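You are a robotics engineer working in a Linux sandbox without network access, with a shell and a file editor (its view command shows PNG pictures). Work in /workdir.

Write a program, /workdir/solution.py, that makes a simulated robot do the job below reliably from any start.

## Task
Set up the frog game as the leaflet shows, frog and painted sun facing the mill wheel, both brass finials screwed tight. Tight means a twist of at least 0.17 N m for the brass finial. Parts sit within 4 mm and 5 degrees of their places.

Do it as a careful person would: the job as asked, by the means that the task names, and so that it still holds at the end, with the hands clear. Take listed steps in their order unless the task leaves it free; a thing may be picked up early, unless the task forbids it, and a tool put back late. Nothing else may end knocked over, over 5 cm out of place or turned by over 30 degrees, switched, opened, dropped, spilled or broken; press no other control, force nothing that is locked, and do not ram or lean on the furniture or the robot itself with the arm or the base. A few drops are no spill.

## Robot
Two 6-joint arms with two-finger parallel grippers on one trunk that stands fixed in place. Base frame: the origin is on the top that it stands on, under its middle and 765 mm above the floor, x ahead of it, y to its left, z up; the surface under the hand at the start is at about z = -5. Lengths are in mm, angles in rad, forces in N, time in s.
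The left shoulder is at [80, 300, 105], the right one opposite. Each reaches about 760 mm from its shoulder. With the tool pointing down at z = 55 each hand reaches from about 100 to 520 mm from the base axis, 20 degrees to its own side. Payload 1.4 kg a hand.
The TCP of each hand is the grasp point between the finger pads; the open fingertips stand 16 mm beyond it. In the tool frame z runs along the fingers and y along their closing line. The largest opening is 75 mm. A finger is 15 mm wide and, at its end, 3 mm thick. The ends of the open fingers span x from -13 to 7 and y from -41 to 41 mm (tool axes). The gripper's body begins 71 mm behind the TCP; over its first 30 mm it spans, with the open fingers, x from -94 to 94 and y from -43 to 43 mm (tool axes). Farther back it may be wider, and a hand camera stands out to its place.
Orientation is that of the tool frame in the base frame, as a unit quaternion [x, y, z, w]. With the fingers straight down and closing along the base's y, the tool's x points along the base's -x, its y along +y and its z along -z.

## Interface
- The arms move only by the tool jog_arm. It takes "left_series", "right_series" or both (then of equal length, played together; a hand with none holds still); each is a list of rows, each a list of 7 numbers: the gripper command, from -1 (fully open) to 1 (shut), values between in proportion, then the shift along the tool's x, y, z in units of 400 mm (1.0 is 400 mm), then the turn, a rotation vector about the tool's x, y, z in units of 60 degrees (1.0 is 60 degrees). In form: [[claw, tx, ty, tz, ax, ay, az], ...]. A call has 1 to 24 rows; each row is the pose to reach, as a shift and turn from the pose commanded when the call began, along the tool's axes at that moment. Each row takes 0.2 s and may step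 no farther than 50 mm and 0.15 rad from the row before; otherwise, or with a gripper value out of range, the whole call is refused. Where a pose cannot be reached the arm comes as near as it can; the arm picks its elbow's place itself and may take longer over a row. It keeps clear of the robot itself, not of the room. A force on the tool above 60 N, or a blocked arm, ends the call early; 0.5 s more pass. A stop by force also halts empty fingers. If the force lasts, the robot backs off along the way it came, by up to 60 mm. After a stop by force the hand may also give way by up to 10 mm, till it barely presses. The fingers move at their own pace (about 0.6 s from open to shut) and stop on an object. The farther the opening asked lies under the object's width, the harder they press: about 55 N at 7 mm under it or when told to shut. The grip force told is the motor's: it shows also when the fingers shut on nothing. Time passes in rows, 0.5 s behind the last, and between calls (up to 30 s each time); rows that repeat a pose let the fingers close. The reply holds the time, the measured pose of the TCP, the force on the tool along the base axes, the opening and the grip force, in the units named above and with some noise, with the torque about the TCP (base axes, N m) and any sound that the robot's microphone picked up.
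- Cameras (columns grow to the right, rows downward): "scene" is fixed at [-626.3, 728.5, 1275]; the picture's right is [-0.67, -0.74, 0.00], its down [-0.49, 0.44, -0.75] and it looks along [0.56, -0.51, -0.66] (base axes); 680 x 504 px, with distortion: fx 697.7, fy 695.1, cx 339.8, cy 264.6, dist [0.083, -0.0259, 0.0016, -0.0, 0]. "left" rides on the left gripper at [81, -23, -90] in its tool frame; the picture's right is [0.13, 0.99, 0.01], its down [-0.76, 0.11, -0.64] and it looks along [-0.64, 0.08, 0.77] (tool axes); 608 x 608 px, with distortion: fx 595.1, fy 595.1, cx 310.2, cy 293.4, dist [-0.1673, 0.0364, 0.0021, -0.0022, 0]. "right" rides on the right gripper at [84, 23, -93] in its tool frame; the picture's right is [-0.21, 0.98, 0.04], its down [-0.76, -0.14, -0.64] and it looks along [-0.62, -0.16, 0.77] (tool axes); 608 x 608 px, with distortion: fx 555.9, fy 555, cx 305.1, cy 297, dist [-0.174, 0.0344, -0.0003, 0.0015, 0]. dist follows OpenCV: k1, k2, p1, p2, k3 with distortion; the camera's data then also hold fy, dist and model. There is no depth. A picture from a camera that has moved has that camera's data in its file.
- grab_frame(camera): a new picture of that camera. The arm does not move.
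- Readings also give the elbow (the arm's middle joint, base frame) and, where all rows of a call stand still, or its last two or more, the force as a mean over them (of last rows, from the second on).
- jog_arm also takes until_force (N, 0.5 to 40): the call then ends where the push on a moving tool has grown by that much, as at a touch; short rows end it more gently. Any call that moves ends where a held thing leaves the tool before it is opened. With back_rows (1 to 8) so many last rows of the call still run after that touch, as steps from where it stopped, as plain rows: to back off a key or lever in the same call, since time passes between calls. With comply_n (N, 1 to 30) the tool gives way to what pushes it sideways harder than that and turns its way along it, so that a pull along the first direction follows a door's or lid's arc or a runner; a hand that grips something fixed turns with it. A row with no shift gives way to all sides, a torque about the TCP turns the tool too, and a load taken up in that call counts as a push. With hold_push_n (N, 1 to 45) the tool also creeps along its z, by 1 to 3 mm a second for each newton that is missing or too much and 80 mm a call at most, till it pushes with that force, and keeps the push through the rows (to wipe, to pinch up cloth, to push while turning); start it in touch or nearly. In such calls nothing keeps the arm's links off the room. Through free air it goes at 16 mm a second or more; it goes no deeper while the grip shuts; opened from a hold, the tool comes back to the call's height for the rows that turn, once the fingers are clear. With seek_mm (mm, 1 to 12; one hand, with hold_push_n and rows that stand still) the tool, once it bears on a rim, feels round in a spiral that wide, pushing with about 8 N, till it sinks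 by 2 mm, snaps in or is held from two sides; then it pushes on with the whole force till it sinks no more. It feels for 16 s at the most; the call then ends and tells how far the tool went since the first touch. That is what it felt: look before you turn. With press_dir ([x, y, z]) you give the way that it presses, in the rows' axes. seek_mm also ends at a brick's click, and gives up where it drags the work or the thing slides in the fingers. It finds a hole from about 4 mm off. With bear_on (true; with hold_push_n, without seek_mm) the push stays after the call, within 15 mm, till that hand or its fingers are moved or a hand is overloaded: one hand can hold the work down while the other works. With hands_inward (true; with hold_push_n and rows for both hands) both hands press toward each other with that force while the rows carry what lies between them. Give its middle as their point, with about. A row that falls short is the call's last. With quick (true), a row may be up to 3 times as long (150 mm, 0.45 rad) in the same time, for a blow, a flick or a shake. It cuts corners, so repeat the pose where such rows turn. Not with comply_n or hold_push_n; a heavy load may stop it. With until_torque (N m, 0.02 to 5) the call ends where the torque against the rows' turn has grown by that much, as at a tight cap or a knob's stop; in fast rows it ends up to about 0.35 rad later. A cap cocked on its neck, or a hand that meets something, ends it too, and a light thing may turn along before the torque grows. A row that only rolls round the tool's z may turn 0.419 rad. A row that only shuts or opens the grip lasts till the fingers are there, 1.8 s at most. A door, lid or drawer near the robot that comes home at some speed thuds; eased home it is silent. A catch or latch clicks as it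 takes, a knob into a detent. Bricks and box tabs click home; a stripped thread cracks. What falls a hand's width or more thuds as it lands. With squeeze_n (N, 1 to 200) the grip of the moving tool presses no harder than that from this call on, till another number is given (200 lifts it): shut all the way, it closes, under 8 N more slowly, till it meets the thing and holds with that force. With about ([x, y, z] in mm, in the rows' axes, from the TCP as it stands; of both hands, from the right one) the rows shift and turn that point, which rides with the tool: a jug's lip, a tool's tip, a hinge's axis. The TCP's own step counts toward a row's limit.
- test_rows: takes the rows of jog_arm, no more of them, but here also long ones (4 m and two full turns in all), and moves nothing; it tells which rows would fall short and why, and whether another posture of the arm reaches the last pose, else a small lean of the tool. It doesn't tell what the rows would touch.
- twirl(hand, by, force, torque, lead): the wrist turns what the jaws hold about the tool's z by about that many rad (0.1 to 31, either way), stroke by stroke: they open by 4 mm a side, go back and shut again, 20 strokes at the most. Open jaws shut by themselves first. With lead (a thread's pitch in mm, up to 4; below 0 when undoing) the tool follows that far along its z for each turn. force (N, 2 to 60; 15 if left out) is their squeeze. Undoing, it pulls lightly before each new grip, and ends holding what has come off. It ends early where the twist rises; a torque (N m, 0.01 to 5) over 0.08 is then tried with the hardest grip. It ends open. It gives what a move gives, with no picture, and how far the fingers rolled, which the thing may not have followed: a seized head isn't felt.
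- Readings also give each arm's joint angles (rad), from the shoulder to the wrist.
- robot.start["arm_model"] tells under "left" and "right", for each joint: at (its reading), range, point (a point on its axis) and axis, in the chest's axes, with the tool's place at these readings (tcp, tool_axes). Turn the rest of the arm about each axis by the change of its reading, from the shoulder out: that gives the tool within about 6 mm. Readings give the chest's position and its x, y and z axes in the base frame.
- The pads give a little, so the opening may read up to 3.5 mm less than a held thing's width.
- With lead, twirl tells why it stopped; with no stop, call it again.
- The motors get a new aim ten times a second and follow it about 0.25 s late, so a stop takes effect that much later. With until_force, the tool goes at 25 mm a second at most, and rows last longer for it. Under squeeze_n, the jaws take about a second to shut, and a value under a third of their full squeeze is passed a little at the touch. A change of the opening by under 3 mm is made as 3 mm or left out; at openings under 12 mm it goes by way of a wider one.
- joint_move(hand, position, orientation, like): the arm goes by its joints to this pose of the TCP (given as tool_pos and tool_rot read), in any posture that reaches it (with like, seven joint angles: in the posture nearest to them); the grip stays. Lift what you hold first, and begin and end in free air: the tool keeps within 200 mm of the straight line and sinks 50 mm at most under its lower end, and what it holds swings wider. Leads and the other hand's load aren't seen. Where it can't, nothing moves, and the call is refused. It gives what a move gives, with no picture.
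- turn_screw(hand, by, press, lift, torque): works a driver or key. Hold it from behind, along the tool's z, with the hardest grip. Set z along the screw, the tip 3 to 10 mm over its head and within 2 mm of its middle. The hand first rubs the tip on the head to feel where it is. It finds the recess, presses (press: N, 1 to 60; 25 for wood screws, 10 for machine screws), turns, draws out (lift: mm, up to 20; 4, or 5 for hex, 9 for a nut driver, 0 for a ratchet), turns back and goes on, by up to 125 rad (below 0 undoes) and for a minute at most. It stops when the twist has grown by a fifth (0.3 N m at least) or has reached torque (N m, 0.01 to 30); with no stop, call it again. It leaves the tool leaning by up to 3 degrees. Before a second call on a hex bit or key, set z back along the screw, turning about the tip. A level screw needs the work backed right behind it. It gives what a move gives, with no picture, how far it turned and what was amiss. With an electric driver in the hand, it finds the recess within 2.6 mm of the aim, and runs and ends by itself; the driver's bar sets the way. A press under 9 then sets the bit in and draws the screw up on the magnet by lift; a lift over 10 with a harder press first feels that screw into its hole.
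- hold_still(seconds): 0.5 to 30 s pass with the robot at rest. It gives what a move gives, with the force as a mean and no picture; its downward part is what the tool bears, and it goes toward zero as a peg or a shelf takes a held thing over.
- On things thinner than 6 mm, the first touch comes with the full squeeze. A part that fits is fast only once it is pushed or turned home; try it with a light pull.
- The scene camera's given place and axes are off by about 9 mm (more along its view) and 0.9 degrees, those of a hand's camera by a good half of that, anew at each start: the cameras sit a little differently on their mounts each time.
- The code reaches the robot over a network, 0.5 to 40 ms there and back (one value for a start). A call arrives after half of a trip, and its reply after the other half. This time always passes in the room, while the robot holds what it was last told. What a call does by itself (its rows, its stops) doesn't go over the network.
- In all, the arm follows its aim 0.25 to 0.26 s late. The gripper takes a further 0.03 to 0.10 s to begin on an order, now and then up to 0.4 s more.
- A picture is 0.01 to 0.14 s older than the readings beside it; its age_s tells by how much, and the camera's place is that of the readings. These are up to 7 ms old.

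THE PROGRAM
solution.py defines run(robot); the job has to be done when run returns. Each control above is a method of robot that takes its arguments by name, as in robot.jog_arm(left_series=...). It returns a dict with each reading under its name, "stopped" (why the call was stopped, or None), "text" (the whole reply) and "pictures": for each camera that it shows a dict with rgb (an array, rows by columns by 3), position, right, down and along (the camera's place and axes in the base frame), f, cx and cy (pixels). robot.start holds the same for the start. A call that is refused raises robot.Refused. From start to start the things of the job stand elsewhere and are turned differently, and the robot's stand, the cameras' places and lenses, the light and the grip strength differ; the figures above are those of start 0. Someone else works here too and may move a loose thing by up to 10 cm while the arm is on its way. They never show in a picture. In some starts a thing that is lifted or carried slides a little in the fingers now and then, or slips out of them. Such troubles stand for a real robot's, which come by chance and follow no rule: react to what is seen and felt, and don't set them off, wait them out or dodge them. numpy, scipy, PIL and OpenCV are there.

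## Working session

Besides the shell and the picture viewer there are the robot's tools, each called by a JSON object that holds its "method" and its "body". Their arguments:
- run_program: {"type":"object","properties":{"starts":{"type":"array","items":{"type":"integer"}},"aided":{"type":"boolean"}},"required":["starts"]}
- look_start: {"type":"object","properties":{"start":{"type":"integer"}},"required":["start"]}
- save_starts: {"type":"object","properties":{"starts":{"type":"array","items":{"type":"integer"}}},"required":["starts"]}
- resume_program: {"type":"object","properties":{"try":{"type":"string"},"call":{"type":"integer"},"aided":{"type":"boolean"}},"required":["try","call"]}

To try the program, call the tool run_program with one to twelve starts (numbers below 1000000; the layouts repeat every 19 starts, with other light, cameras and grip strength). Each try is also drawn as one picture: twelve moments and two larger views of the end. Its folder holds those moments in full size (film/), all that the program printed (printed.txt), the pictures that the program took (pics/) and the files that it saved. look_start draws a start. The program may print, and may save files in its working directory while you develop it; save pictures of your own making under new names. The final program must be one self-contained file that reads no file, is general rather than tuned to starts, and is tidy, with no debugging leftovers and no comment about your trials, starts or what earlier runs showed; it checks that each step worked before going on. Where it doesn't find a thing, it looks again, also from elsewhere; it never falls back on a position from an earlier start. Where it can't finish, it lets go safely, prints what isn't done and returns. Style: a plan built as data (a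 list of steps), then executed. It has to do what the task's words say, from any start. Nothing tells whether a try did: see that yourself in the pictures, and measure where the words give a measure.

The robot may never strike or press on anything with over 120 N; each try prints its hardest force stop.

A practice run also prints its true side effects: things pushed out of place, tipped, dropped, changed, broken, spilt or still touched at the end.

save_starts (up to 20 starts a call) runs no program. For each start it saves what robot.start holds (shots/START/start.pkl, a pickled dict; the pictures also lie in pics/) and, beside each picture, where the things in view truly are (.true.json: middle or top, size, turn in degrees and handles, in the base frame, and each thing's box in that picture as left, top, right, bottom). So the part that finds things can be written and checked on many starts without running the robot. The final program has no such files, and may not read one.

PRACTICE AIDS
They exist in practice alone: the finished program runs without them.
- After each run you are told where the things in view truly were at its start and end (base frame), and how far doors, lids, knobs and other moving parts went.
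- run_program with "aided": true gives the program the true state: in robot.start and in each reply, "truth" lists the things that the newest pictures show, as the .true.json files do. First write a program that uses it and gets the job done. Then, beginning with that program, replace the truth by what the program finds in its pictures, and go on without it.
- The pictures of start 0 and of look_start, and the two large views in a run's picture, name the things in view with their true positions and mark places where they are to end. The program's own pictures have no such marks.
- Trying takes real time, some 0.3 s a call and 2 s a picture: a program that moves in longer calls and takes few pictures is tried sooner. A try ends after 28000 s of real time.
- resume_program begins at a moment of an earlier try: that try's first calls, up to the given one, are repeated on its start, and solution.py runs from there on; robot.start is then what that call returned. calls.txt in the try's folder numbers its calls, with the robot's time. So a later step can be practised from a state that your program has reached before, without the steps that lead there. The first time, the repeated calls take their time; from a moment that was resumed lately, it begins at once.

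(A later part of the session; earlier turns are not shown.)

View /workdir/v/sc0.png

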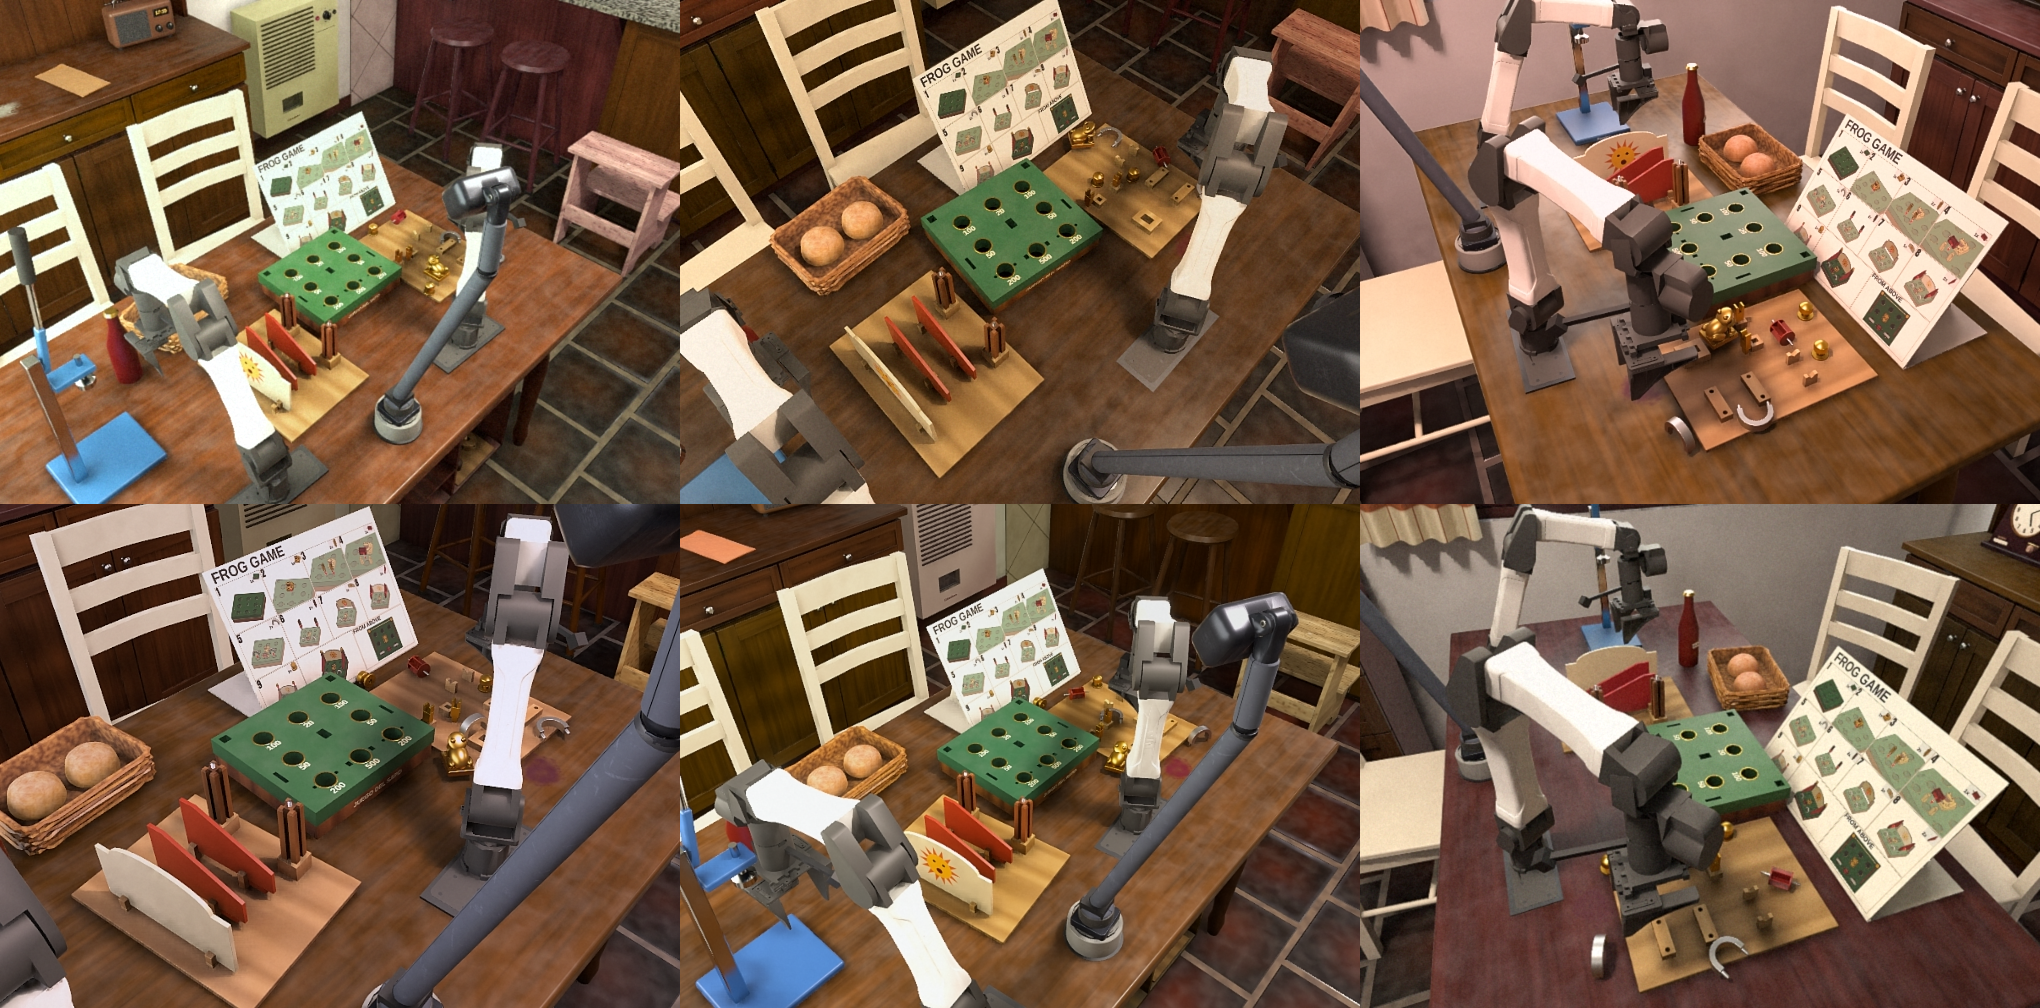

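View /workdir/v/sc1.png

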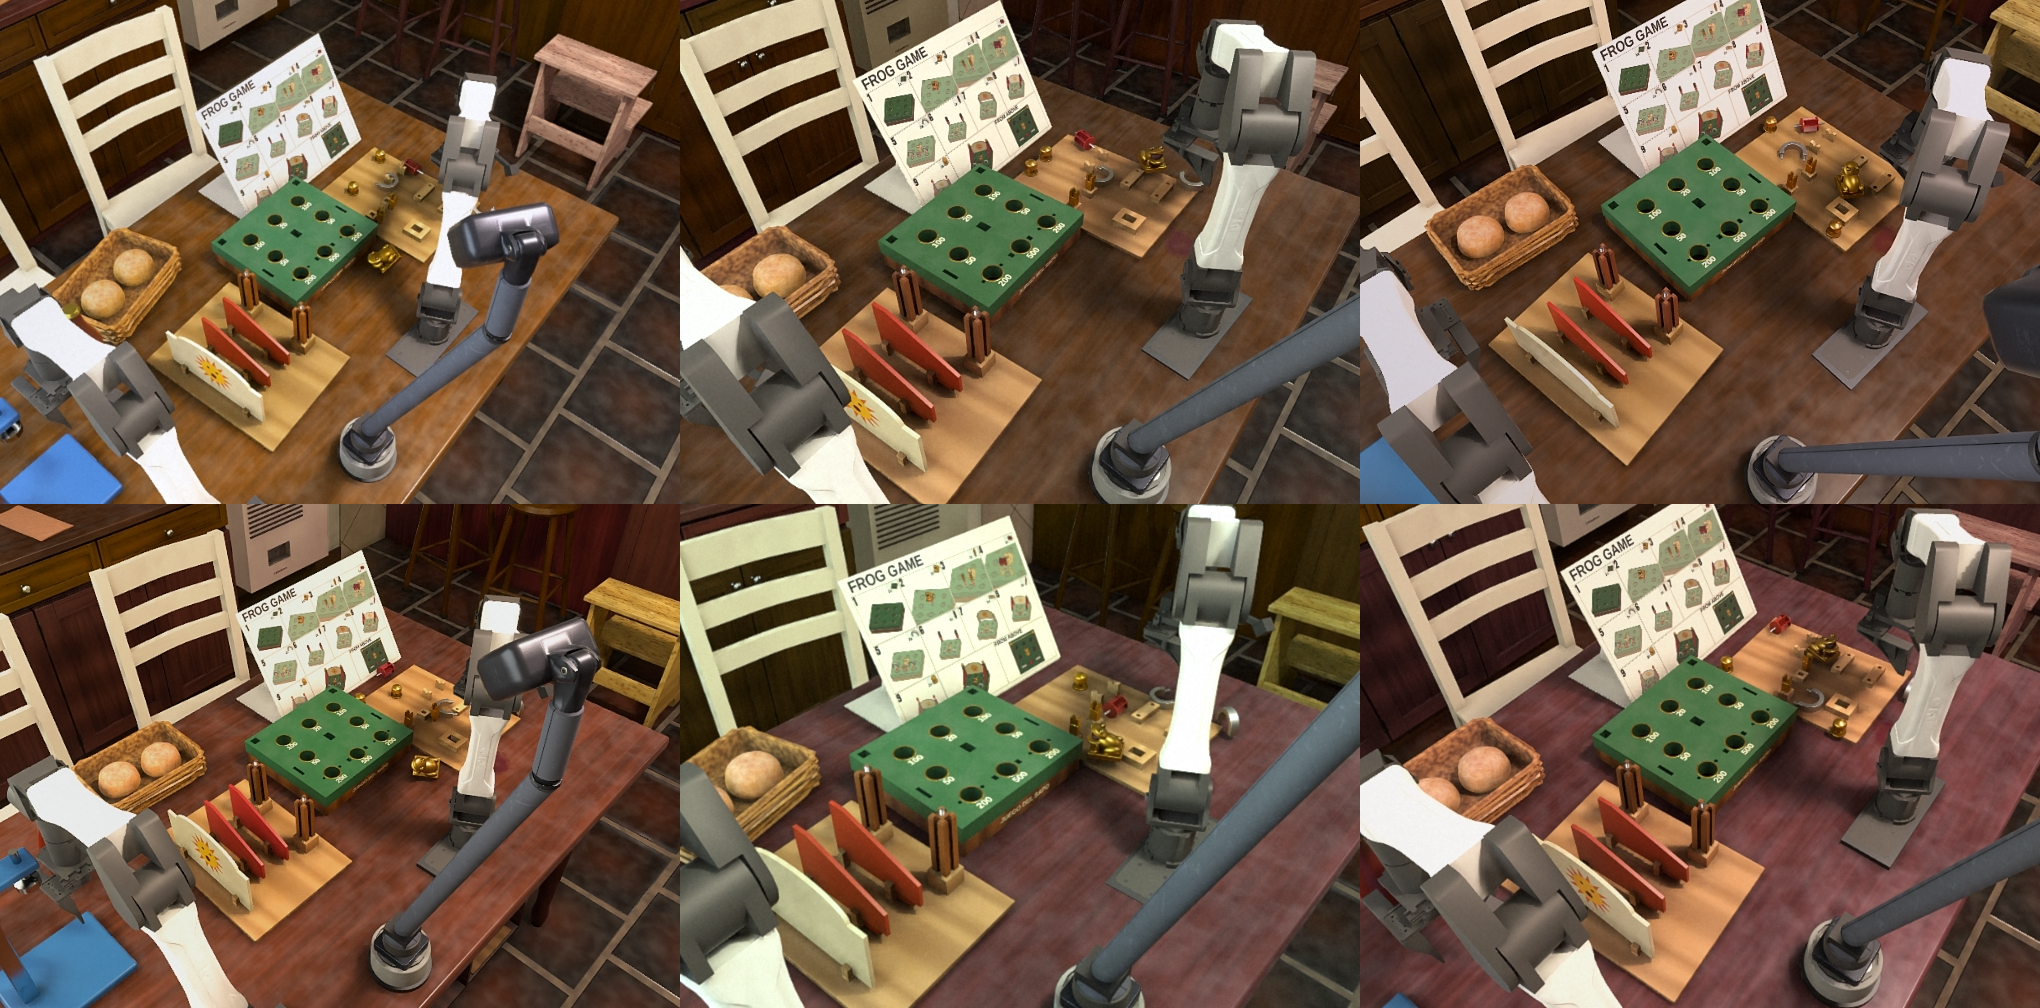

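View /workdir/v/sc2.png

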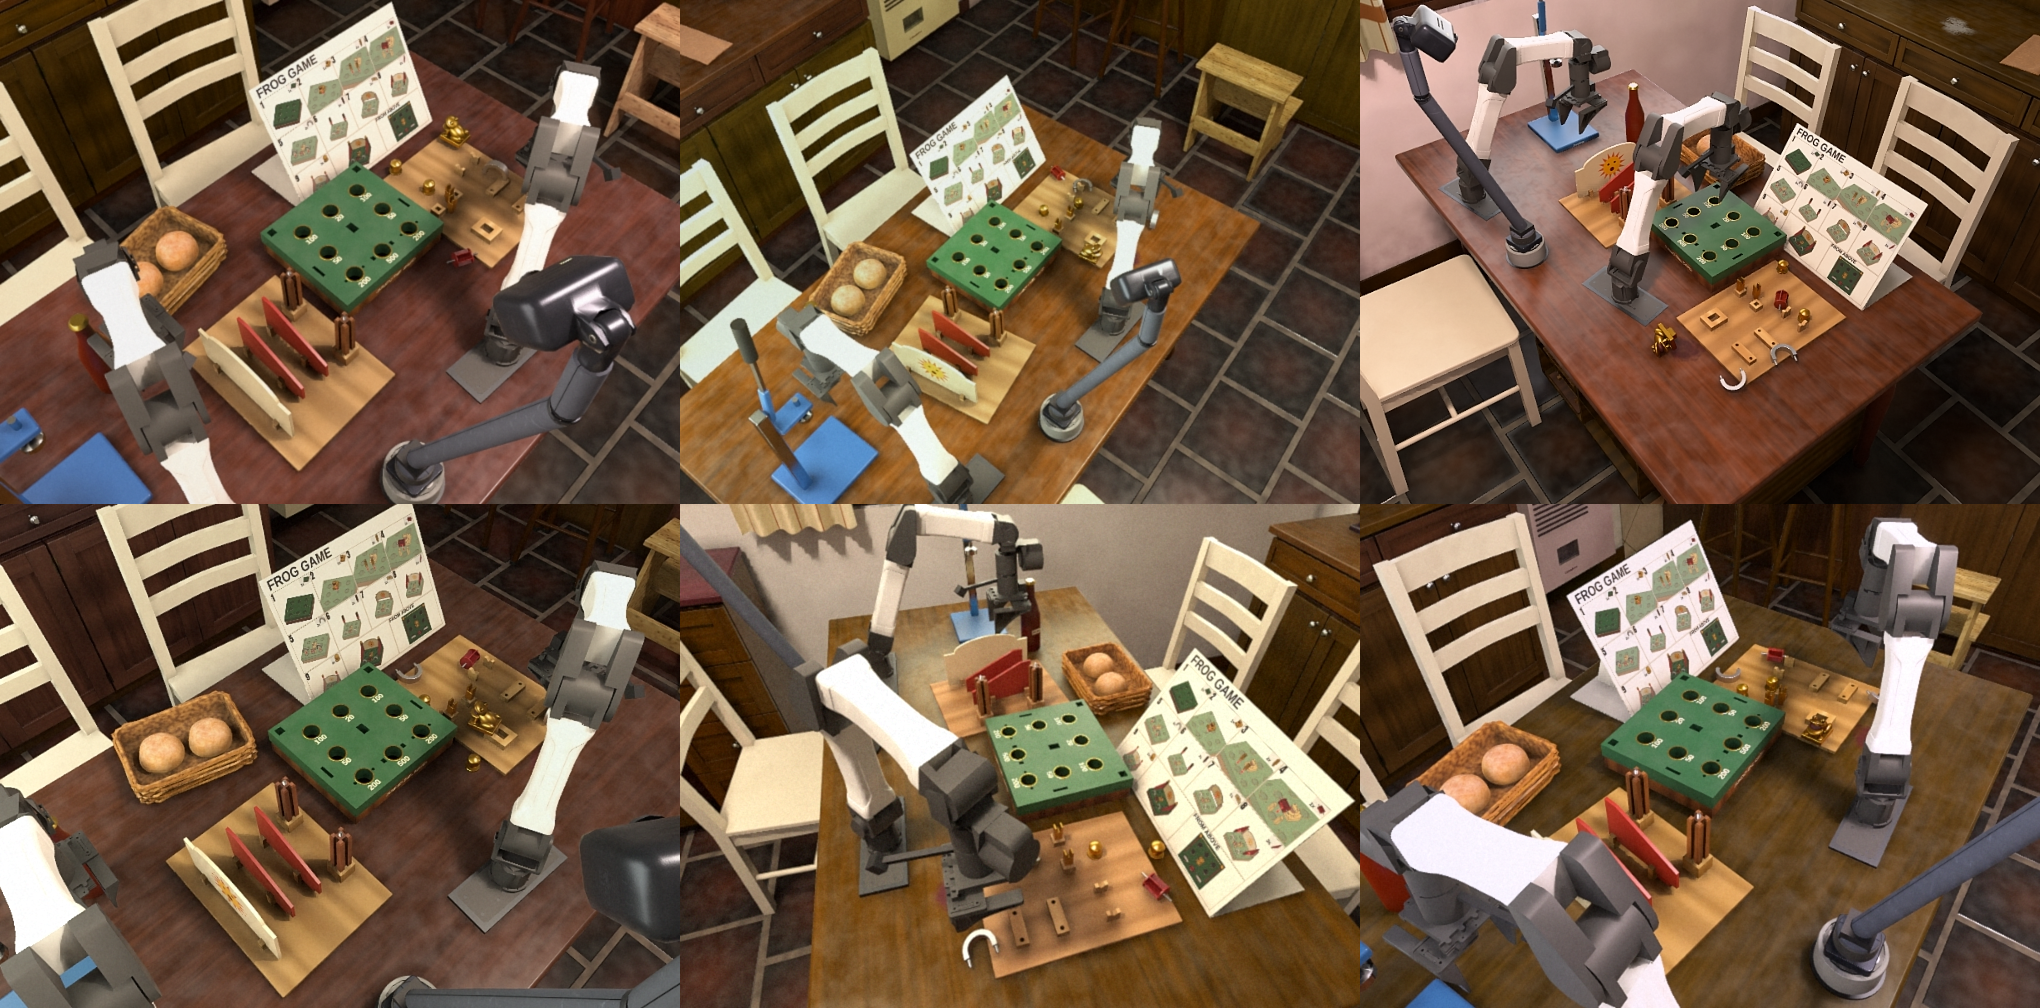

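```bash
cd /workdir; cat > /workdir/tab.py <<'E'
import json,pickle,sys
import collections
A=collections.defaultdict(list)
for s in range(19):
    T={}
    for c in ('scene','left','right'):
        for t in json.load(open(f'shots/{s}/pics/000_{c}.true.json'))['things']:
            T[(t['name'],tuple(t['centre']))]=t
    for k in sorted(T):
        t=T[k]; A[t['name']].append((s,t))
for n in A:
    print(n, A[n][0][1]['size'])
    last=None
    line=''
    for s,t in A[n]:
        if s!=last: line+=f' |{s}:'
        last=s
        line+=' (%d,%d,%d y%d t%d)'%(*t['centre'],t['yaw'],t['tilt']) if t['tilt'] else ' (%d,%d,%d y%d)'%(*t['centre'],t['yaw'])
    print(line)
E
python3 tab.py
```

```text
arched bridge [58.0, 16.0, 49.0]
 |0: (198,-594,10 y-136 t90) (337,-570,12 y53 t90) |1: (214,-658,17 y60 t90) (476,-636,17 y-3 t90) |2: (224,-601,20 y-71) (350,-611,13 y-15 t90) |3: (123,-645,13 y53 t90) (223,-541,31 y68 t4) |4: (52,-636,25 y-123) (272,-598,17 y21 t90) |5: (136,-536,23 y-110) (314,-601,15 y-153 t90) |6: (174,-665,10 y-165 t93) (403,-589,14 y-89 t90) |7: (253,-611,13 y-159 t90) (405,-496,13 y-85 t90) |8: (186,-638,9 y-37 t98) (442,-514,13 y41 t90) |9: (207,-724,15 y170) (327,-615,8 y135 t90) |10: (121,-635,24 y140) (251,-641,16 y138 t90) |11: (161,-589,15 y88) (307,-439,7 y-91 t90) |12: (260,-692,20 y-148) (362,-623,29 y-164 t1) |13: (173,-671,16 y112) (420,-647,9 y46 t90) |14: (18,-672,13 y-33 t95) (148,-713,16 y145 t90) |15: (248,-648,25 y-73) (530,-506,9 y-105 t90) |16: (212,-555,4 y-171 t91) (322,-408,16 y-61 t64) |17: (153,-640,9 y-116 t101) (483,-533,12 y-154 t90) |18: (225,-605,13 y171 t87) (349,-545,16 y-11 t90)
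brass finial [30.0, 30.0, 32.0]
 |0: (231,-364,20 y125) (513,-435,20 y106) |1: (358,-570,25 y-170) (407,-501,25 y26) |2: (514,-530,21 y124) (538,-433,21 y-150) |3: (284,-691,21 y-104) (490,-569,10 y83 t92) |4: (374,-709,25 y55) (461,-548,13 y82 t92) |5: (188,-378,23 y-100) (413,-382,23 y-24) |6: (453,-509,22 y78) (476,-649,22 y42) |7: (532,-417,21 y-178) (541,-477,21 y175) |8: (245,-416,21 y-5) (531,-536,21 y-42) |9: (456,-587,16 y-157) (503,-500,16 y80) |10: (403,-590,24 y21) |11: (225,-403,15 y-132) (502,-424,15 y-60) |12: (436,-485,20 y54) (531,-473,20 y-120) |13: (382,-580,17 y41) (445,-491,17 y147) |14: (275,-690,24 y-53) (381,-557,24 y-134) |15: (268,-433,8 y63) (444,-465,17 y36) |16: (455,-430,15 y-24) (574,-453,6 y-2) |17: (377,-545,20 y16) (422,-486,20 y-129) |18: (294,-442,24 y154) (350,-471,24 y3)
brass frog [46.0, 62.0, 67.0]
 |0: (258,-418,38 y92) |1: (513,-569,42 y-38) |2: (364,-430,38 y103) |3: (206,-457,30 y46) |4: (175,-441,34 y10) |5: (309,-403,41 y174) |6: (252,-373,28 y158 t39) |7: (343,-593,39 y-127) |8: (295,-519,38 y56 t2) |9: (238,-405,20 y120 t41) |10: (247,-422,42 y112 t2) |11: (356,-573,33 y-106) |12: (507,-641,38 y98) |13: (234,-441,34 y-80) |14: (-2,-480,20 y168 t102) |15: (321,-516,34 y107 t2) |16: (225,-385,33 y-158 t2) |17: (225,-431,37 y175) |18: (566,-575,41 y5)
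frog board [250.0, 330.0, 33.0]
 |0: (357,-474,11 y-88) |3: (287,-606,13 y-96) |4: (253,-589,17 y-98) |5: (346,-484,15 y-92) |10: (299,-524,16 y-94) |12: (373,-544,12 y-86)
frog game cabinet [284.0, 254.0, 62.0]
 |0: (431,-191,26 y-88) |1: (439,-249,31 y-98) |2: (472,-211,27 y-85) |3: (400,-336,27 y-96) |4: (377,-324,31 y-98) |5: (441,-208,29 y-92) |6: (431,-278,28 y-89) |7: (451,-186,27 y-86) |8: (448,-241,27 y-89) |9: (440,-316,22 y-93) |10: (404,-251,30 y-94) |11: (424,-223,21 y-90) |12: (440,-259,26 y-86) |13: (437,-263,23 y-87) |14: (357,-353,30 y-102) |15: (449,-294,23 y-86) |16: (445,-173,21 y-86) |17: (427,-287,26 y-93) |18: (455,-252,30 y-85)
grooved post [26.0, 26.0, 137.0]
 |0: (227,-6,73 y91) (367,3,73 y94) |1: (267,-34,78 y88) (407,-38,78 y88) |2: (302,-34,74 y95) (442,-23,74 y9) |3: (272,-115,75 y-171) (412,-106,75 y94) |4: (222,-103,79 y-90) (362,-102,79 y90) |5: (265,7,77 y87) (405,1,77 y-88) |6: (243,-93,75 y95) (382,-82,75 y0) |7: (274,9,75 y96) (414,25,75 y4) |8: (298,-33,74 y4) (436,-10,74 y6) |9: (297,-83,69 y86) (437,-92,69 y86) |10: (273,-46,78 y-91) (413,-48,78 y-176) |11: (263,-29,69 y10) (403,-20,69 y90) |12: (250,-71,74 y95) (389,-60,74 y96) |13: (264,-73,70 y-75) (401,-47,70 y7) |14: (247,-134,77 y163) (384,-164,77 y164) |15: (257,-77,70 y94) (396,-68,70 y94) |16: (316,16,69 y5) (454,37,69 y-76) |17: (275,-32,73 y-12) (412,-62,73 y78) |18: (268,-50,77 y-85) (408,-37,77 y95)
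mill fork [12.0, 16.0, 50.0]
 |0: (358,-420,29 y8) (364,-384,30 y-88) |1: (367,-517,35 y180) (380,-435,34 y88) |2: (395,-474,30 y-166) (412,-407,31 y-85) |3: (275,-563,30 y-74) (306,-518,31 y-96) |4: (257,-498,34 y171) (267,-561,35 y-107) |5: (357,-455,33 y-92) (359,-395,33 y-92) |6: (336,-469,31 y113) (342,-526,31 y-92 t6) |7: (391,-381,31 y-94) (396,-441,31 y-95) |8: (375,-432,31 y-89) (376,-492,31 y-89) |9: (326,-566,25 y-103) (357,-503,26 y-93) |10: (311,-495,34 y-94) (315,-435,34 y-86) |11: (360,-429,25 y-88) (362,-511,24 y-7) |12: (359,-475,29 y84) (385,-494,29 y-91) |13: (370,-463,27 y-88) (372,-523,27 y-88) |14: (243,-522,34 y-102) (254,-563,33 y67) |15: (386,-488,27 y-86) (390,-548,27 y-86) |16: (393,-386,25 y-87) (396,-446,25 y93) |17: (335,-504,29 y-74) (349,-467,30 y-103) |18: (408,-519,34 y-85) (429,-445,33 y81)
mill wheel [70.0, 32.0, 32.0]
 |0: (502,-530,20 y-81 t11) |1: (345,-660,25 y146) |2: (470,-469,21 y95) |3: (419,-655,21 y159 t11) |4: (392,-625,25 y-133) |5: (455,-513,23 y138) |6: (386,-668,21 y176 t11) |7: (505,-570,21 y165) |8: (470,-596,21 y-125) |9: (538,-647,6 y-93 t101) |10: (302,-552,24 y-94) |11: (485,-604,15 y-96) |12: (255,-399,11 y-112) |13: (505,-637,17 y-16) |14: (280,-620,23 y-154 t11) |15: (470,-636,16 y103 t11) |16: (534,-531,15 y113 t11) |17: (417,-649,20 y-164 t11) |18: (400,-646,24 y69)
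side fence [6.0, 162.0, 107.0]
 |0: (289,118,59 y-86) (293,58,59 y-86) |1: (338,24,64 y-92) (340,84,64 y-92) |2: (362,91,60 y-85) (367,31,60 y-85) |3: (334,9,61 y-86) (338,-50,61 y-86) |4: (290,18,65 y-90) (291,-42,65 y-90) |5: (337,64,63 y-93) (340,124,63 y-93) |6: (302,32,61 y-85) (307,-27,61 y-85) |7: (330,136,61 y-84) (337,77,61 y-84) |8: (347,97,60 y-81) (357,38,60 y-81) |9: (370,-28,55 y-93) (374,32,55 y-94) |10: (343,13,64 y-91) (344,73,64 y-91) |11: (324,95,55 y-86) (328,35,55 y-86) |12: (309,54,60 y-85) (314,-6,60 y-85) |13: (310,58,56 y-79) (321,-1,56 y-79) |14: (328,-90,63 y-102) (341,-32,63 y-102) |15: (318,47,56 y-86) (322,-12,56 y-86) |16: (366,145,55 y-81) (375,86,55 y-81) |17: (356,12,59 y-102) (369,71,59 y-102) |18: (327,76,63 y-85) (332,16,63 y-85)
sun panel [235.0, 6.0, 125.0]
 |0: (295,172,70 y-171 t2) |1: (342,144,77 y178) |2: (358,151,73 y5) |3: (330,69,74 y4) |4: (290,78,78 y-180) |5: (343,184,76 y177) |6: (298,92,74 y-175) |7: (324,196,74 y-174) |8: (338,156,73 y9) |9: (378,92,68 y176) |10: (345,133,77 y-1) |11: (331,147,65 y178 t2) |12: (305,114,73 y5) |13: (299,117,69 y-169) |14: (354,27,76 y-12) |15: (315,107,69 y-176) |16: (358,205,68 y-171) |17: (382,129,72 y-12) |18: (322,136,76 y-175)
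unsealed sauce bottle [60.0, 60.0, 214.0]
 |0: (527,358,102 y55) |1: (567,286,107 y-26) |2: (593,288,103 y53) |5: (589,276,105 y25) |6: (511,216,104 y42) |7: (581,368,104 y-12) |8: (532,306,103 y54) |10: (552,213,106 y-37) |11: (554,317,97 y-55) |12: (504,283,103 y15) |15: (522,270,99 y-40) |16: (514,344,97 y21) |18: (533,349,106 y20)
crown capper [160.0, 190.0, 370.0]
 |1: (387,438,185 y0) |2: (361,487,181 y5) |3: (414,371,181 y-6) |4: (422,381,185 y-8) |6: (362,426,182 y1) |8: (384,463,181 y1) |9: (416,391,176 y-3) |10: (402,456,184 y-4) |11: (378,482,175 y0) |13: (351,432,177 y2) |14: (456,348,184 y-12) |15: (351,407,177 y4) |17: (426,425,180 y-4) |18: (342,447,184 y5)
fence board [250.0, 330.0, 39.0]
 |7: (334,106,16 y-84) |16: (371,116,10 y-81)Traceback (most recent call last):
  File "/workdir/tab.py", line 12, in <module>
    print(n, A[n][0][1]['size'])
             ~~~~~~~~~~^^^^^^^^
KeyError: 'size'
```

```bash
cd /workdir; cat > solution.py <<'E'
import numpy as np, time, pickle
from scipy.spatial.transform import Rotation as Ro
def camrel(r,h):
    p=r['pictures'][h]
    Rt=Ro.from_quat(r[h+'_tool_rot']).as_matrix(); t=np.array(r[h+'_tool_pos'])
    Rc=np.array([p['right'],p['down'],p['along']]).T
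    return Rt.T@Rc, Rt.T@(p['position']-t)
def run(robot):
    s=robot.start
    print([a for a in dir(robot) if not a.startswith('_')])
    Rc,tc=camrel(s,'right')
    def pose(yaw,pitch):
        return Ro.from_euler('z',yaw,degrees=True).as_matrix()@Ro.from_euler('y',-pitch,degrees=True).as_matrix()@np.diag([-1,1,-1.])
    def look(h,target,dist,yaw,pitch):
        Rc,tc=camrel(s,h)
        R=pose(yaw,pitch)
        c=np.array(target)-dist*(R@Rc)[:,2]
        p=c-R@tc
        t=time.time()
        try:
            r=robot.joint_move(hand=h,position=list(p),orientation=list(Ro.from_matrix(R).as_quat()))
        except robot.Refused as e:
            print('refused',e); return
        print('jm',time.time()-t,p.round(1),r['text'],list(r.get('pictures',{})))
        t=time.time()
        r=robot.grab_frame(camera=h)
        print('gf',time.time()-t,r.keys(),list(r['pictures']))
    t=time.time()
    r=robot.jog_arm(right_series=[[-1,0,0,-0.1*i,0,0,0] for i in range(1,4)])
    print(time.time()-t,r['text'],list(r['pictures']),r.keys())
    look('right',[660,-400,130],450,-10,20)
    look('right',[660,-330,170],260,-10,25)
    look('right',[640,-470,170],260,-10,25)
    look('right',[640,-470,80],260,-10,15)
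    look('right',[660,-330,80],260,-10,15)
    look('right',[431,-191,57],400,0,-20)
    look('right',[431,-191,57],260,0,-20)
    look('right',[357,-474,5],400,-30,-20)
    print(robot.test_rows(right_series=[[-1,0,0,-0.1*i,0,0,0] for i in range(1,14)]))
E
```

```text
(no output)
```

{"method": "run_program", "body": {"starts": [0], "aided": true}}

```text
start 0: the program ran to its end; ended at 1 s after 10 calls; force stops 0; side effects: none; picture: runs/003_start0/film.png
truly, at the start (base frame, mm): frog game cabinet middle [431.0, -191.0, 26.0], turned -88.0 degrees; grooved post middle [227.0, -6.0, 73.0], turned 91.0 degrees; side fence middle [289.0, 118.0, 59.0], turned -86.0 degrees; mill fork middle [364.0, -384.0, 30.0], turned -88.0 degrees; arched bridge middle [198.0, -594.0, 10.0], turned -136.0 degrees; grooved post middle [367.0, 3.0, 73.0], turned 94.0 degrees; side fence middle [293.0, 58.0, 59.0], turned -86.0 degrees; mill fork middle [358.0, -420.0, 29.0], turned 8.0 degrees; arched bridge middle [337.0, -570.0, 12.0], turned 53.0 degrees; sun panel middle [295.0, 172.0, 70.0], turned -171.0 degrees; mill wheel middle [502.0, -530.0, 20.0], turned -81.0 degrees; brass frog middle [258.0, -418.0, 38.0], turned 92.0 degrees; brass finial middle [513.0, -435.0, 20.0], turned 106.0 degrees; brass finial middle [231.0, -364.0, 20.0], turned 125.0 degrees; unsealed sauce bottle middle [527.0, 358.0, 102.0], turned 55.0 degrees; frog board middle [357.0, -474.0, 11.0], turned -88.0 degrees
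truly, at the end (base frame, mm): frog game cabinet middle [431.0, -191.0, 26.0], turned -88.0 degrees; grooved post middle [227.0, -6.0, 73.0], turned 91.0 degrees; side fence middle [289.0, 118.0, 59.0], turned -86.0 degrees; mill fork middle [364.0, -384.0, 30.0], turned -88.0 degrees; arched bridge middle [198.0, -594.0, 10.0], turned -136.0 degrees; grooved post middle [367.0, 3.0, 73.0], turned 94.0 degrees; side fence middle [293.0, 58.0, 59.0], turned -86.0 degrees; mill fork middle [358.0, -420.0, 29.0], turned 8.0 degrees; arched bridge middle [337.0, -570.0, 12.0], turned 53.0 degrees; sun panel middle [295.0, 172.0, 70.0], turned -171.0 degrees; mill wheel middle [502.0, -530.0, 20.0], turned -81.0 degrees; brass frog middle [258.0, -418.0, 38.0], turned 92.0 degrees; brass finial middle [513.0, -435.0, 20.0], turned 106.0 degrees; brass finial middle [231.0, -364.0, 20.0], turned 125.0 degrees; unsealed sauce bottle middle [527.0, 358.0, 102.0], turned 55.0 degrees; crown capper middle [347.0, 511.0, 180.0], turned 2.0 degrees
es the last pose from here)', 'right hand would fall short': 'row 1, 2, 3, 4, 5, 6, 7, 8, 9, 10, 11, 12, 13 (row 1: joint 4 at its end (1 is at the shoulder); short by 40.0 mm and 0.0 rad; no clear posture reaches the last pose from here)', 'truth': [{'name': 'frog game cabinet', 'centre': [431.0, -191.0, 26.0], 'size': [284.0, 254.0, 62.0], 'yaw': -88.0, 'tilt': 0, 'foot_top_z': [-5.0, 57.0]}, {'name': 'grooved post', 'centre': [227.0, -6.0, 73.0], 'size': [26.0, 26.0, 137.0], 'yaw': 91.0, 'tilt': 0, 'foot_top_z': [5.0, 142.0]}, {'name': 'side fence', 'centre': [289.0, 118.0, 59.0], 'size': [6.0, 162.0, 107.0], 'yaw': -86.0, 'tilt': 0, 'foot_top_z': [6.0, 113.0]}, {'name': 'mill fork', 'centre': [364.0, -384.0, 30.0], 'size': [12.0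, 16.0, 50.0], 'yaw': -88.0, 'tilt': 0, 'foot_top_z': [5.0, 55.0]}, {'name': 'arched bridge', 'centre': [198.0, -594.0, 10.0], 'size': [58.0, 16.0, 49.0], 'yaw': -136.0, 'tilt': 90, 'foot_top_z': [-5.0, 24.0]}, {'name': 'grooved post', 'centre': [367.0, 3.0, 73.0], 'size': [26.0, 26.0, 137.0], 'yaw': 94.0, 'tilt': 0, 'foot_top_z': [5.0, 142.0]}, {'name': 'side fence', 'centre': [293.0, 58.0, 59.0], 'size': [6.0, 162.0, 107.0], 'yaw': -86.0, 'tilt': 0, 'foot_top_z': [6.0, 113.0]}, {'name': 'mill fork', 'centre': [358.0, -420.0, 29.0], 'size': [12.0, 16.0, 50.0], 'yaw': 8.0, 'tilt': 0, 'foot_top_z': [4.0, 54.0]}, {'name': 'arched bridge', 'centre': [337.0, -570.0, 12.0], 'size': [58.0, 16.0, 49.0], 'yaw': 53.0, 'tilt': 90, 'foot_top_z': [4.0, 20.0]}, {'name': 'sun panel', 'centre': [295.0, 172.0, 70.0], 'size': [235.0, 6.0, 125.0], 'yaw': -171.0, 'tilt': 2, 'foot_top_z': [4.0, 137.0]}, {'name': 'mill wheel', 'centre': [502.0, -530.0, 20.0], 'size': [70.0, 32.0, 32.0], 'yaw': -81.0, 'tilt': 11, 'foot_top_z': [1.0, 38.0]}, {'name': 'brass frog', 'centre': [258.0, -418.0, 38.0], 'size': [46.0, 62.0, 67.0], 'yaw': 92.0, 'tilt': 0, 'foot_top_z': [5.0, 72.0]}, {'name': 'brass finial', 'centre': [513.0, -435.0, 20.0], 'size': [30.0, 30.0, 32.0], 'yaw': 106.0, 'tilt': 0, 'foot_top_z': [4.0, 36.0]}, {'name': 'brass finial', 'centre': [231.0, -364.0, 20.0], 'size': [30.0, 30.0, 32.0], 'yaw': 125.0, 'tilt': 0, 'foot_top_z': [4.0, 36.0]}, {'name': 'unsealed sauce bottle', 'centre': [527.0, 358.0, 102.0], 'size': [60.0, 60.0, 214.0], 'yaw': 55.0, 'tilt': 0, 'foot_top_z': [-5.0, 209.0]}, {'name': 'crown capper', 'centre': [347.0, 511.0, 180.0], 'size': [160.0, 190.0, 370.0], 'yaw': 2.0, 'tilt': 0, 'foot_top_z': [-5.0, 365.0]}], 'pictures': {}}
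```

```bash
cd /workdir; ls -R runs/003_start0; cut -c1-600 runs/003_start0/printed.txt; cat runs/003_start0/calls.txt
```

```text
runs/003_start0:
calls.txt
film
film.png
pics
printed.txt
solution.py

runs/003_start0/film:
00_0s.png
01_0s.png
02_0s.png
03_0s.png
04_0s.png
05_0s.png
06_1s.png
07_1s.png
08_1s.png
09_1s.png
10_1s.png
11_1s.png

runs/003_start0/pics:
000_left.json
000_left.png
000_right.json
000_right.png
000_scene.json
000_scene.png
['Refused', 'start']
0.7700824737548828 time_s: 1.0
left_tool_pos: [397.3, 296.7, 103.0]
left_tool_rot: [0.001, 1.0, -0.002, -0.011]
left_wrist_force: [-0.1, 0.5, -0.6]
left_ft_torque: [0.03, 0.0, 0.01]
left_width: 75.1
left_gripper_force: 0.1
left_joint angles: [0.009, 0.449, 0.0, 1.365, 1.349, 1.567, 0.005]
left_elbow: [194.0, 298.9, 343.1]
right_tool_pos: [185.1, -529.8, 180.0]
right_tool_rot: [-0.001, 1.0, -0.005, -0.004]
right_wrist_force: [-2.6, 3.1, -3.3]
right_ft_torque: [-0.02, -0.03, 0.02]
right_width: 75.1
right_gripper_force: 0.2
right_joint angles: [-0.929, 0.065, 0.0, 1.541, 1.531, 1.583, -0.93]
right_elbow: [82.1, -329.8, 367.9]
right hand out of reach, approached as far as the arm can: row 2 (row 2: joint 4 at its end (1 is at the shoulder); short by 19.0 mm and 0.0 rad)
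right joints allow a turn about the tool's z of: [3.142, -1.047]
chest position: [0.0, 0.1, 105.0]
chest axes: [[1.0, 0.0, 0.0], [0.0, 1.0, 0.0], [0.0, 0.0, 1.0]] [] dict_keys(['stopped', 'text', 'time_s', 'left_tool_pos', 'left_tool_rot', 'left_wrist_force', 'left_ft_torque', 'left_width', 'left_gripper_force', 'left_joint angles', 'left_elbow', 'right_tool_pos', 'right_tool_rot', 'right_wrist_force', 'right_ft_torque', 'right_width', 'right_gripper_force', 'right_joint angles', 'right_elbow', 'right hand out of reach, approached as far as the arm can', "right joints allow a turn about the tool's z of", 'chest position', 'chest axes', 'truth', 'pictures'])
refused it found no way there; nothing moved
refused it found no way there; nothing moved
refused it found no way there; nothing moved
refused it found no way there; nothing moved
refused it found no way there; nothing moved
refused it found no way there; nothing moved
refused it found no way there; nothing moved
refused it found no way there; nothing moved
{'stopped': None, 'text': 'right hand would fall short: row 1, 2, 3, 4, 5, 6, 7, 8, 9, 10, 11, 12, 13 (row 1: joint 4 at its end (1 is at the shoulder); short by 40.0 mm and 0.0 rad; no clear posture reaches the last pose from here)', 'right hand would fall short': 'row 1, 2, 3, 4, 5, 6, 7, 8, 9, 10, 11, 12, 13 (row 1: joint 4 at its end (1 is at the shoulder); short by 40.0 mm and 0.0 rad; no clear posture reaches the last pose from here)', 'truth': [{'name': 'frog game cabinet', 'centre': [431.0, -191.0, 26.0], 'size': [284.0, 254.0, 62.0], 'yaw': -88.0, 'tilt': 0, 'foot_top_z': [-5.0, 57.0]
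1 1.0 s jog_arm
2 1.2 s test_rows
```

```bash
cd /workdir; cat > kin.py <<'E'
import numpy as np
from scipy.spatial.transform import Rotation as Ro
def rot(axis,a):
    return Ro.from_rotvec(np.array(axis,float)*a).as_matrix()
class Kin:
    def __init__(s,m,chest=(0,0,105)):
        s.idx=[0,1,3,4,5,6]
        s.at=np.array(m['at'])[s.idx]; s.rng=np.array(m['range'])[s.idx]
        s.pt=np.array(m['point'])[s.idx]+chest; ax=np.array(m['axis'])[s.idx]; s.ax=ax/np.linalg.norm(ax,axis=1)[:,None]
        s.tcp=np.array(m['tcp'])+chest; s.R=Ro.from_matrix(np.array(m['tool_axes']).T).as_matrix()
    def fk(s,q,jac=False):
        R=np.eye(3); t=np.zeros(3); P=[];A=[]
        for i in range(6):
            P.append(R@s.pt[i]+t); A.append(R@s.ax[i])
            r=rot(s.ax[i],q[i]-s.at[i]); t=t+R@(s.pt[i]-r@s.pt[i]); R=R@r
        p=R@s.tcp+t; Rt=R@s.R
        if jac:
            P=np.array(P);A=np.array(A)
            return p,Rt,np.vstack([np.cross(A,p-P).T,A.T]),P
        return p,Rt
    def ik(s,p,R,q0=None):
        q=s.at.copy() if q0 is None else np.array(q0,float)
        for it in range(60):
            pp,RR,J,_=s.fk(q,True)
            e=np.r_[p-pp,200*Ro.from_matrix(R@RR.T).as_rotvec()]
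            if np.abs(e).max()<0.02: break
            J[3:]*=200
            d=np.linalg.solve(J.T@J+25*np.eye(6),J.T@e)
            q=np.clip(q+d*min(1,0.4/np.abs(d).max()),s.rng[:,0],s.rng[:,1])
        return q,np.abs(e).max()
def pose(yaw,pitch,roll=0):
    return Ro.from_euler('z',yaw,degrees=True).as_matrix()@Ro.from_euler('y',-pitch,degrees=True).as_matrix()@np.diag([-1,1,-1.])@Ro.from_euler('z',roll,degrees=True).as_matrix()
E
python3 - <<'E'
import pickle,numpy as np
from kin import *
np.set_printoptions(precision=3,suppress=True,linewidth=200)
for s in (0,1,5,14):
  d=pickle.load(open(f'shots/{s}/start.pkl','rb'))
  for h in('left','right'):
    k=Kin(d['arm_model'][h])
    q=np.array([0,0,np.pi/2,np.pi/2,np.pi/2,0])
    p,R,J,P=k.fk(q,True)
    print(s,h,p,R.ravel(),P.ravel(), J[3:].T.ravel() if s==0 else '')
k=Kin(pickle.load(open(f'shots/0/start.pkl','rb'))['arm_model']['right'])
for roll in (0,90):
 for pit in (-30,-15,0,10,20,30,45,60):
  out=[]
  for r in range(100,700,50):
    zs=[z for z in range(0,560,20) if k.ik(np.array([60+r,-300,z]),pose(0,pit,roll),[0,.4,1.3,1,1.57,0])[1]<.5]
    out.append(f'{r}:{zs[0]}-{zs[-1]}' if zs else f'{r}:--')
  print(roll,pit,' '.join(out))
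E
```

```text
0 left [280.991 299.974 188.758] [-1.  0. -0.  0.  1.  0.  0.  0. -1.] [ 60.    300.     64.1    80.001 299.947 105.     79.968 299.982 369.068 324.957 300.03  428.976 364.481 300.008 355.021 324.941 300.03  319.75 ] [ 0.  0. -1. -0.  1.  0. -0.  1.  0. -0.  1.  0.  1.  0. -0.  0. -0.  1.]
0 right [ 281.003 -300.076  188.775] [-1.  0.  0.  0.  1. -0. -0. -0. -1.] [  60.    -300.      64.1     80.02  -299.993  105.      79.946 -299.947  369.06   324.975 -299.94   429.04   364.517 -299.986  355.027  324.981 -300.01   319.733] [ 0.  0.  1.  0.  1.  0.  0.  1.  0.  0.  1. -0. -1.  0. -0.  0. -0. -1.]
1 left [280.965 300.056 188.75 ] [-1. -0.  0. -0.  1. -0. -0. -0. -1.] [ 60.    300.     64.1    80.001 299.936 105.     80.    300.017 369.061 324.921 300.032 429.008 364.498 299.992 355.027 324.943 299.985 319.789] 
1 right [ 281.077 -300.044  188.724] [-1.  0.  0.  0.  1. -0. -0. -0. -1.] [  60.    -300.      64.1     79.994 -300.029  105.      80.021 -299.944  369.046  325.011 -300.012  429.031  364.466 -300.027  355.07   324.997 -300.048  319.725] 
5 left [280.973 300.037 188.681] [-1. -0. -0. -0.  1.  0.  0.  0. -1.] [ 60.    300.     64.1    80.001 299.929 105.     79.994 299.977 369.058 324.948 300.004 429.053 364.495 299.951 355.006 324.98  300.009 319.738] 
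5 right [ 280.979 -299.962  188.797] [-1.  0.  0.  0.  1. -0. -0. -0. -1.] [  60.    -300.      64.1     79.948 -299.992  105.      79.989 -299.937  369.016  324.989 -300.003  429.067  364.462 -300.02   355.02   325.025 -299.971  319.761] 
14 left [280.967 299.988 188.72 ] [-1.  0. -0.  0.  1.  0.  0.  0. -1.] [ 60.    300.     64.1    80.045 299.949 105.     79.956 299.947 369.022 324.971 299.94  428.958 364.519 299.956 355.05  324.995 299.97  319.741] 
14 right [ 280.997 -299.95   188.728] [-1.  0. -0.  0.  1. -0.  0. -0. -1.] [  60.    -300.      64.1     80.001 -299.933  105.      79.999 -300.02   369.081  324.933 -299.988  429.002  364.481 -299.934  355.059  324.918 -299.999  319.742] 
0 -30 100:0-100 150:0-100 200:0-80 250:0-40 300:0-0 350:-- 400:-- 450:-- 500:-- 550:-- 600:-- 650:--
0 -15 100:0-120 150:0-120 200:0-120 250:0-120 300:0-80 350:0-60 400:-- 450:-- 500:-- 550:-- 600:-- 650:--
0 0 100:0-140 150:0-160 200:0-160 250:0-160 300:0-160 350:0-140 400:0-100 450:0-40 500:-- 550:-- 600:-- 650:--
0 10 100:0-160 150:0-180 200:0-200 250:0-200 300:0-200 350:0-200 400:0-160 450:0-120 500:0-40 550:-- 600:-- 650:--
0 20 100:0-180 150:0-220 200:0-240 250:0-260 300:0-260 350:0-240 400:0-220 450:0-180 500:0-120 550:0-20 600:-- 650:--
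0 30 100:0-220 150:0-260 200:0-280 250:0-300 300:0-300 350:0-300 400:0-280 450:0-240 500:0-200 550:0-120 600:0-0 650:--
0 45 100:60-280 150:0-320 200:0-360 250:0-360 300:0-360 350:0-360 400:0-340 450:0-320 500:0-280 550:0-240 600:0-160 650:0-60
0 60 100:160-360 150:100-400 200:40-420 250:20-440 300:0-440 350:0-440 400:0-420 450:0-400 500:0-360 550:0-320 600:0-280 650:0-200
90 -30 100:0-80 150:0-80 200:0-60 250:0-40 300:0-20 350:-- 400:-- 450:-- 500:-- 550:-- 600:-- 650:--
90 -15 100:0-100 150:0-100 200:0-120 250:0-120 300:0-100 350:0-80 400:0-40 450:-- 500:-- 550:-- 600:-- 650:--
90 0 100:0-120 150:0-140 200:0-160 250:0-180 300:0-160 350:0-160 400:0-140 450:0-100 500:0-20 550:-- 600:-- 650:--
90 10 100:0-140 150:0-180 200:0-200 250:0-220 300:0-220 350:0-200 400:0-200 450:0-160 500:0-120 550:0-20 600:-- 650:--
90 20 100:0-140 150:0-200 200:0-240 250:0-260 300:0-260 350:0-260 400:0-260 450:0-220 500:0-180 550:0-120 600:0-0 650:--
90 30 100:0-120 150:0-240 200:0-280 250:0-300 300:0-320 350:0-320 400:0-300 450:0-280 500:0-260 550:0-200 600:0-120 650:--
90 45 100:0-40 150:20-260 200:20-360 250:0-380 300:0-400 350:0-400 400:0-380 450:0-360 500:0-340 550:0-300 600:0-240 650:0-160
90 60 100:0-60 150:40-200 200:80-440 250:80-460 300:20-480 350:0-480 400:0-460 450:0-440 500:0-420 550:0-380 600:0-340 650:0-280
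```

{"method": "save_starts", "body": {"starts": [19,20,38,22]}}

```text
shots/19: start.pkl, pics/000_scene.true.json, pics/000_right.true.json, pics/000_left.true.json
shots/20: start.pkl, pics/000_scene.true.json, pics/000_right.true.json, pics/000_left.true.json
shots/38: start.pkl, pics/000_scene.true.json, pics/000_right.true.json, pics/000_left.true.json
shots/22: start.pkl, pics/000_scene.true.json, pics/000_right.true.json, pics/000_left.true.json
```

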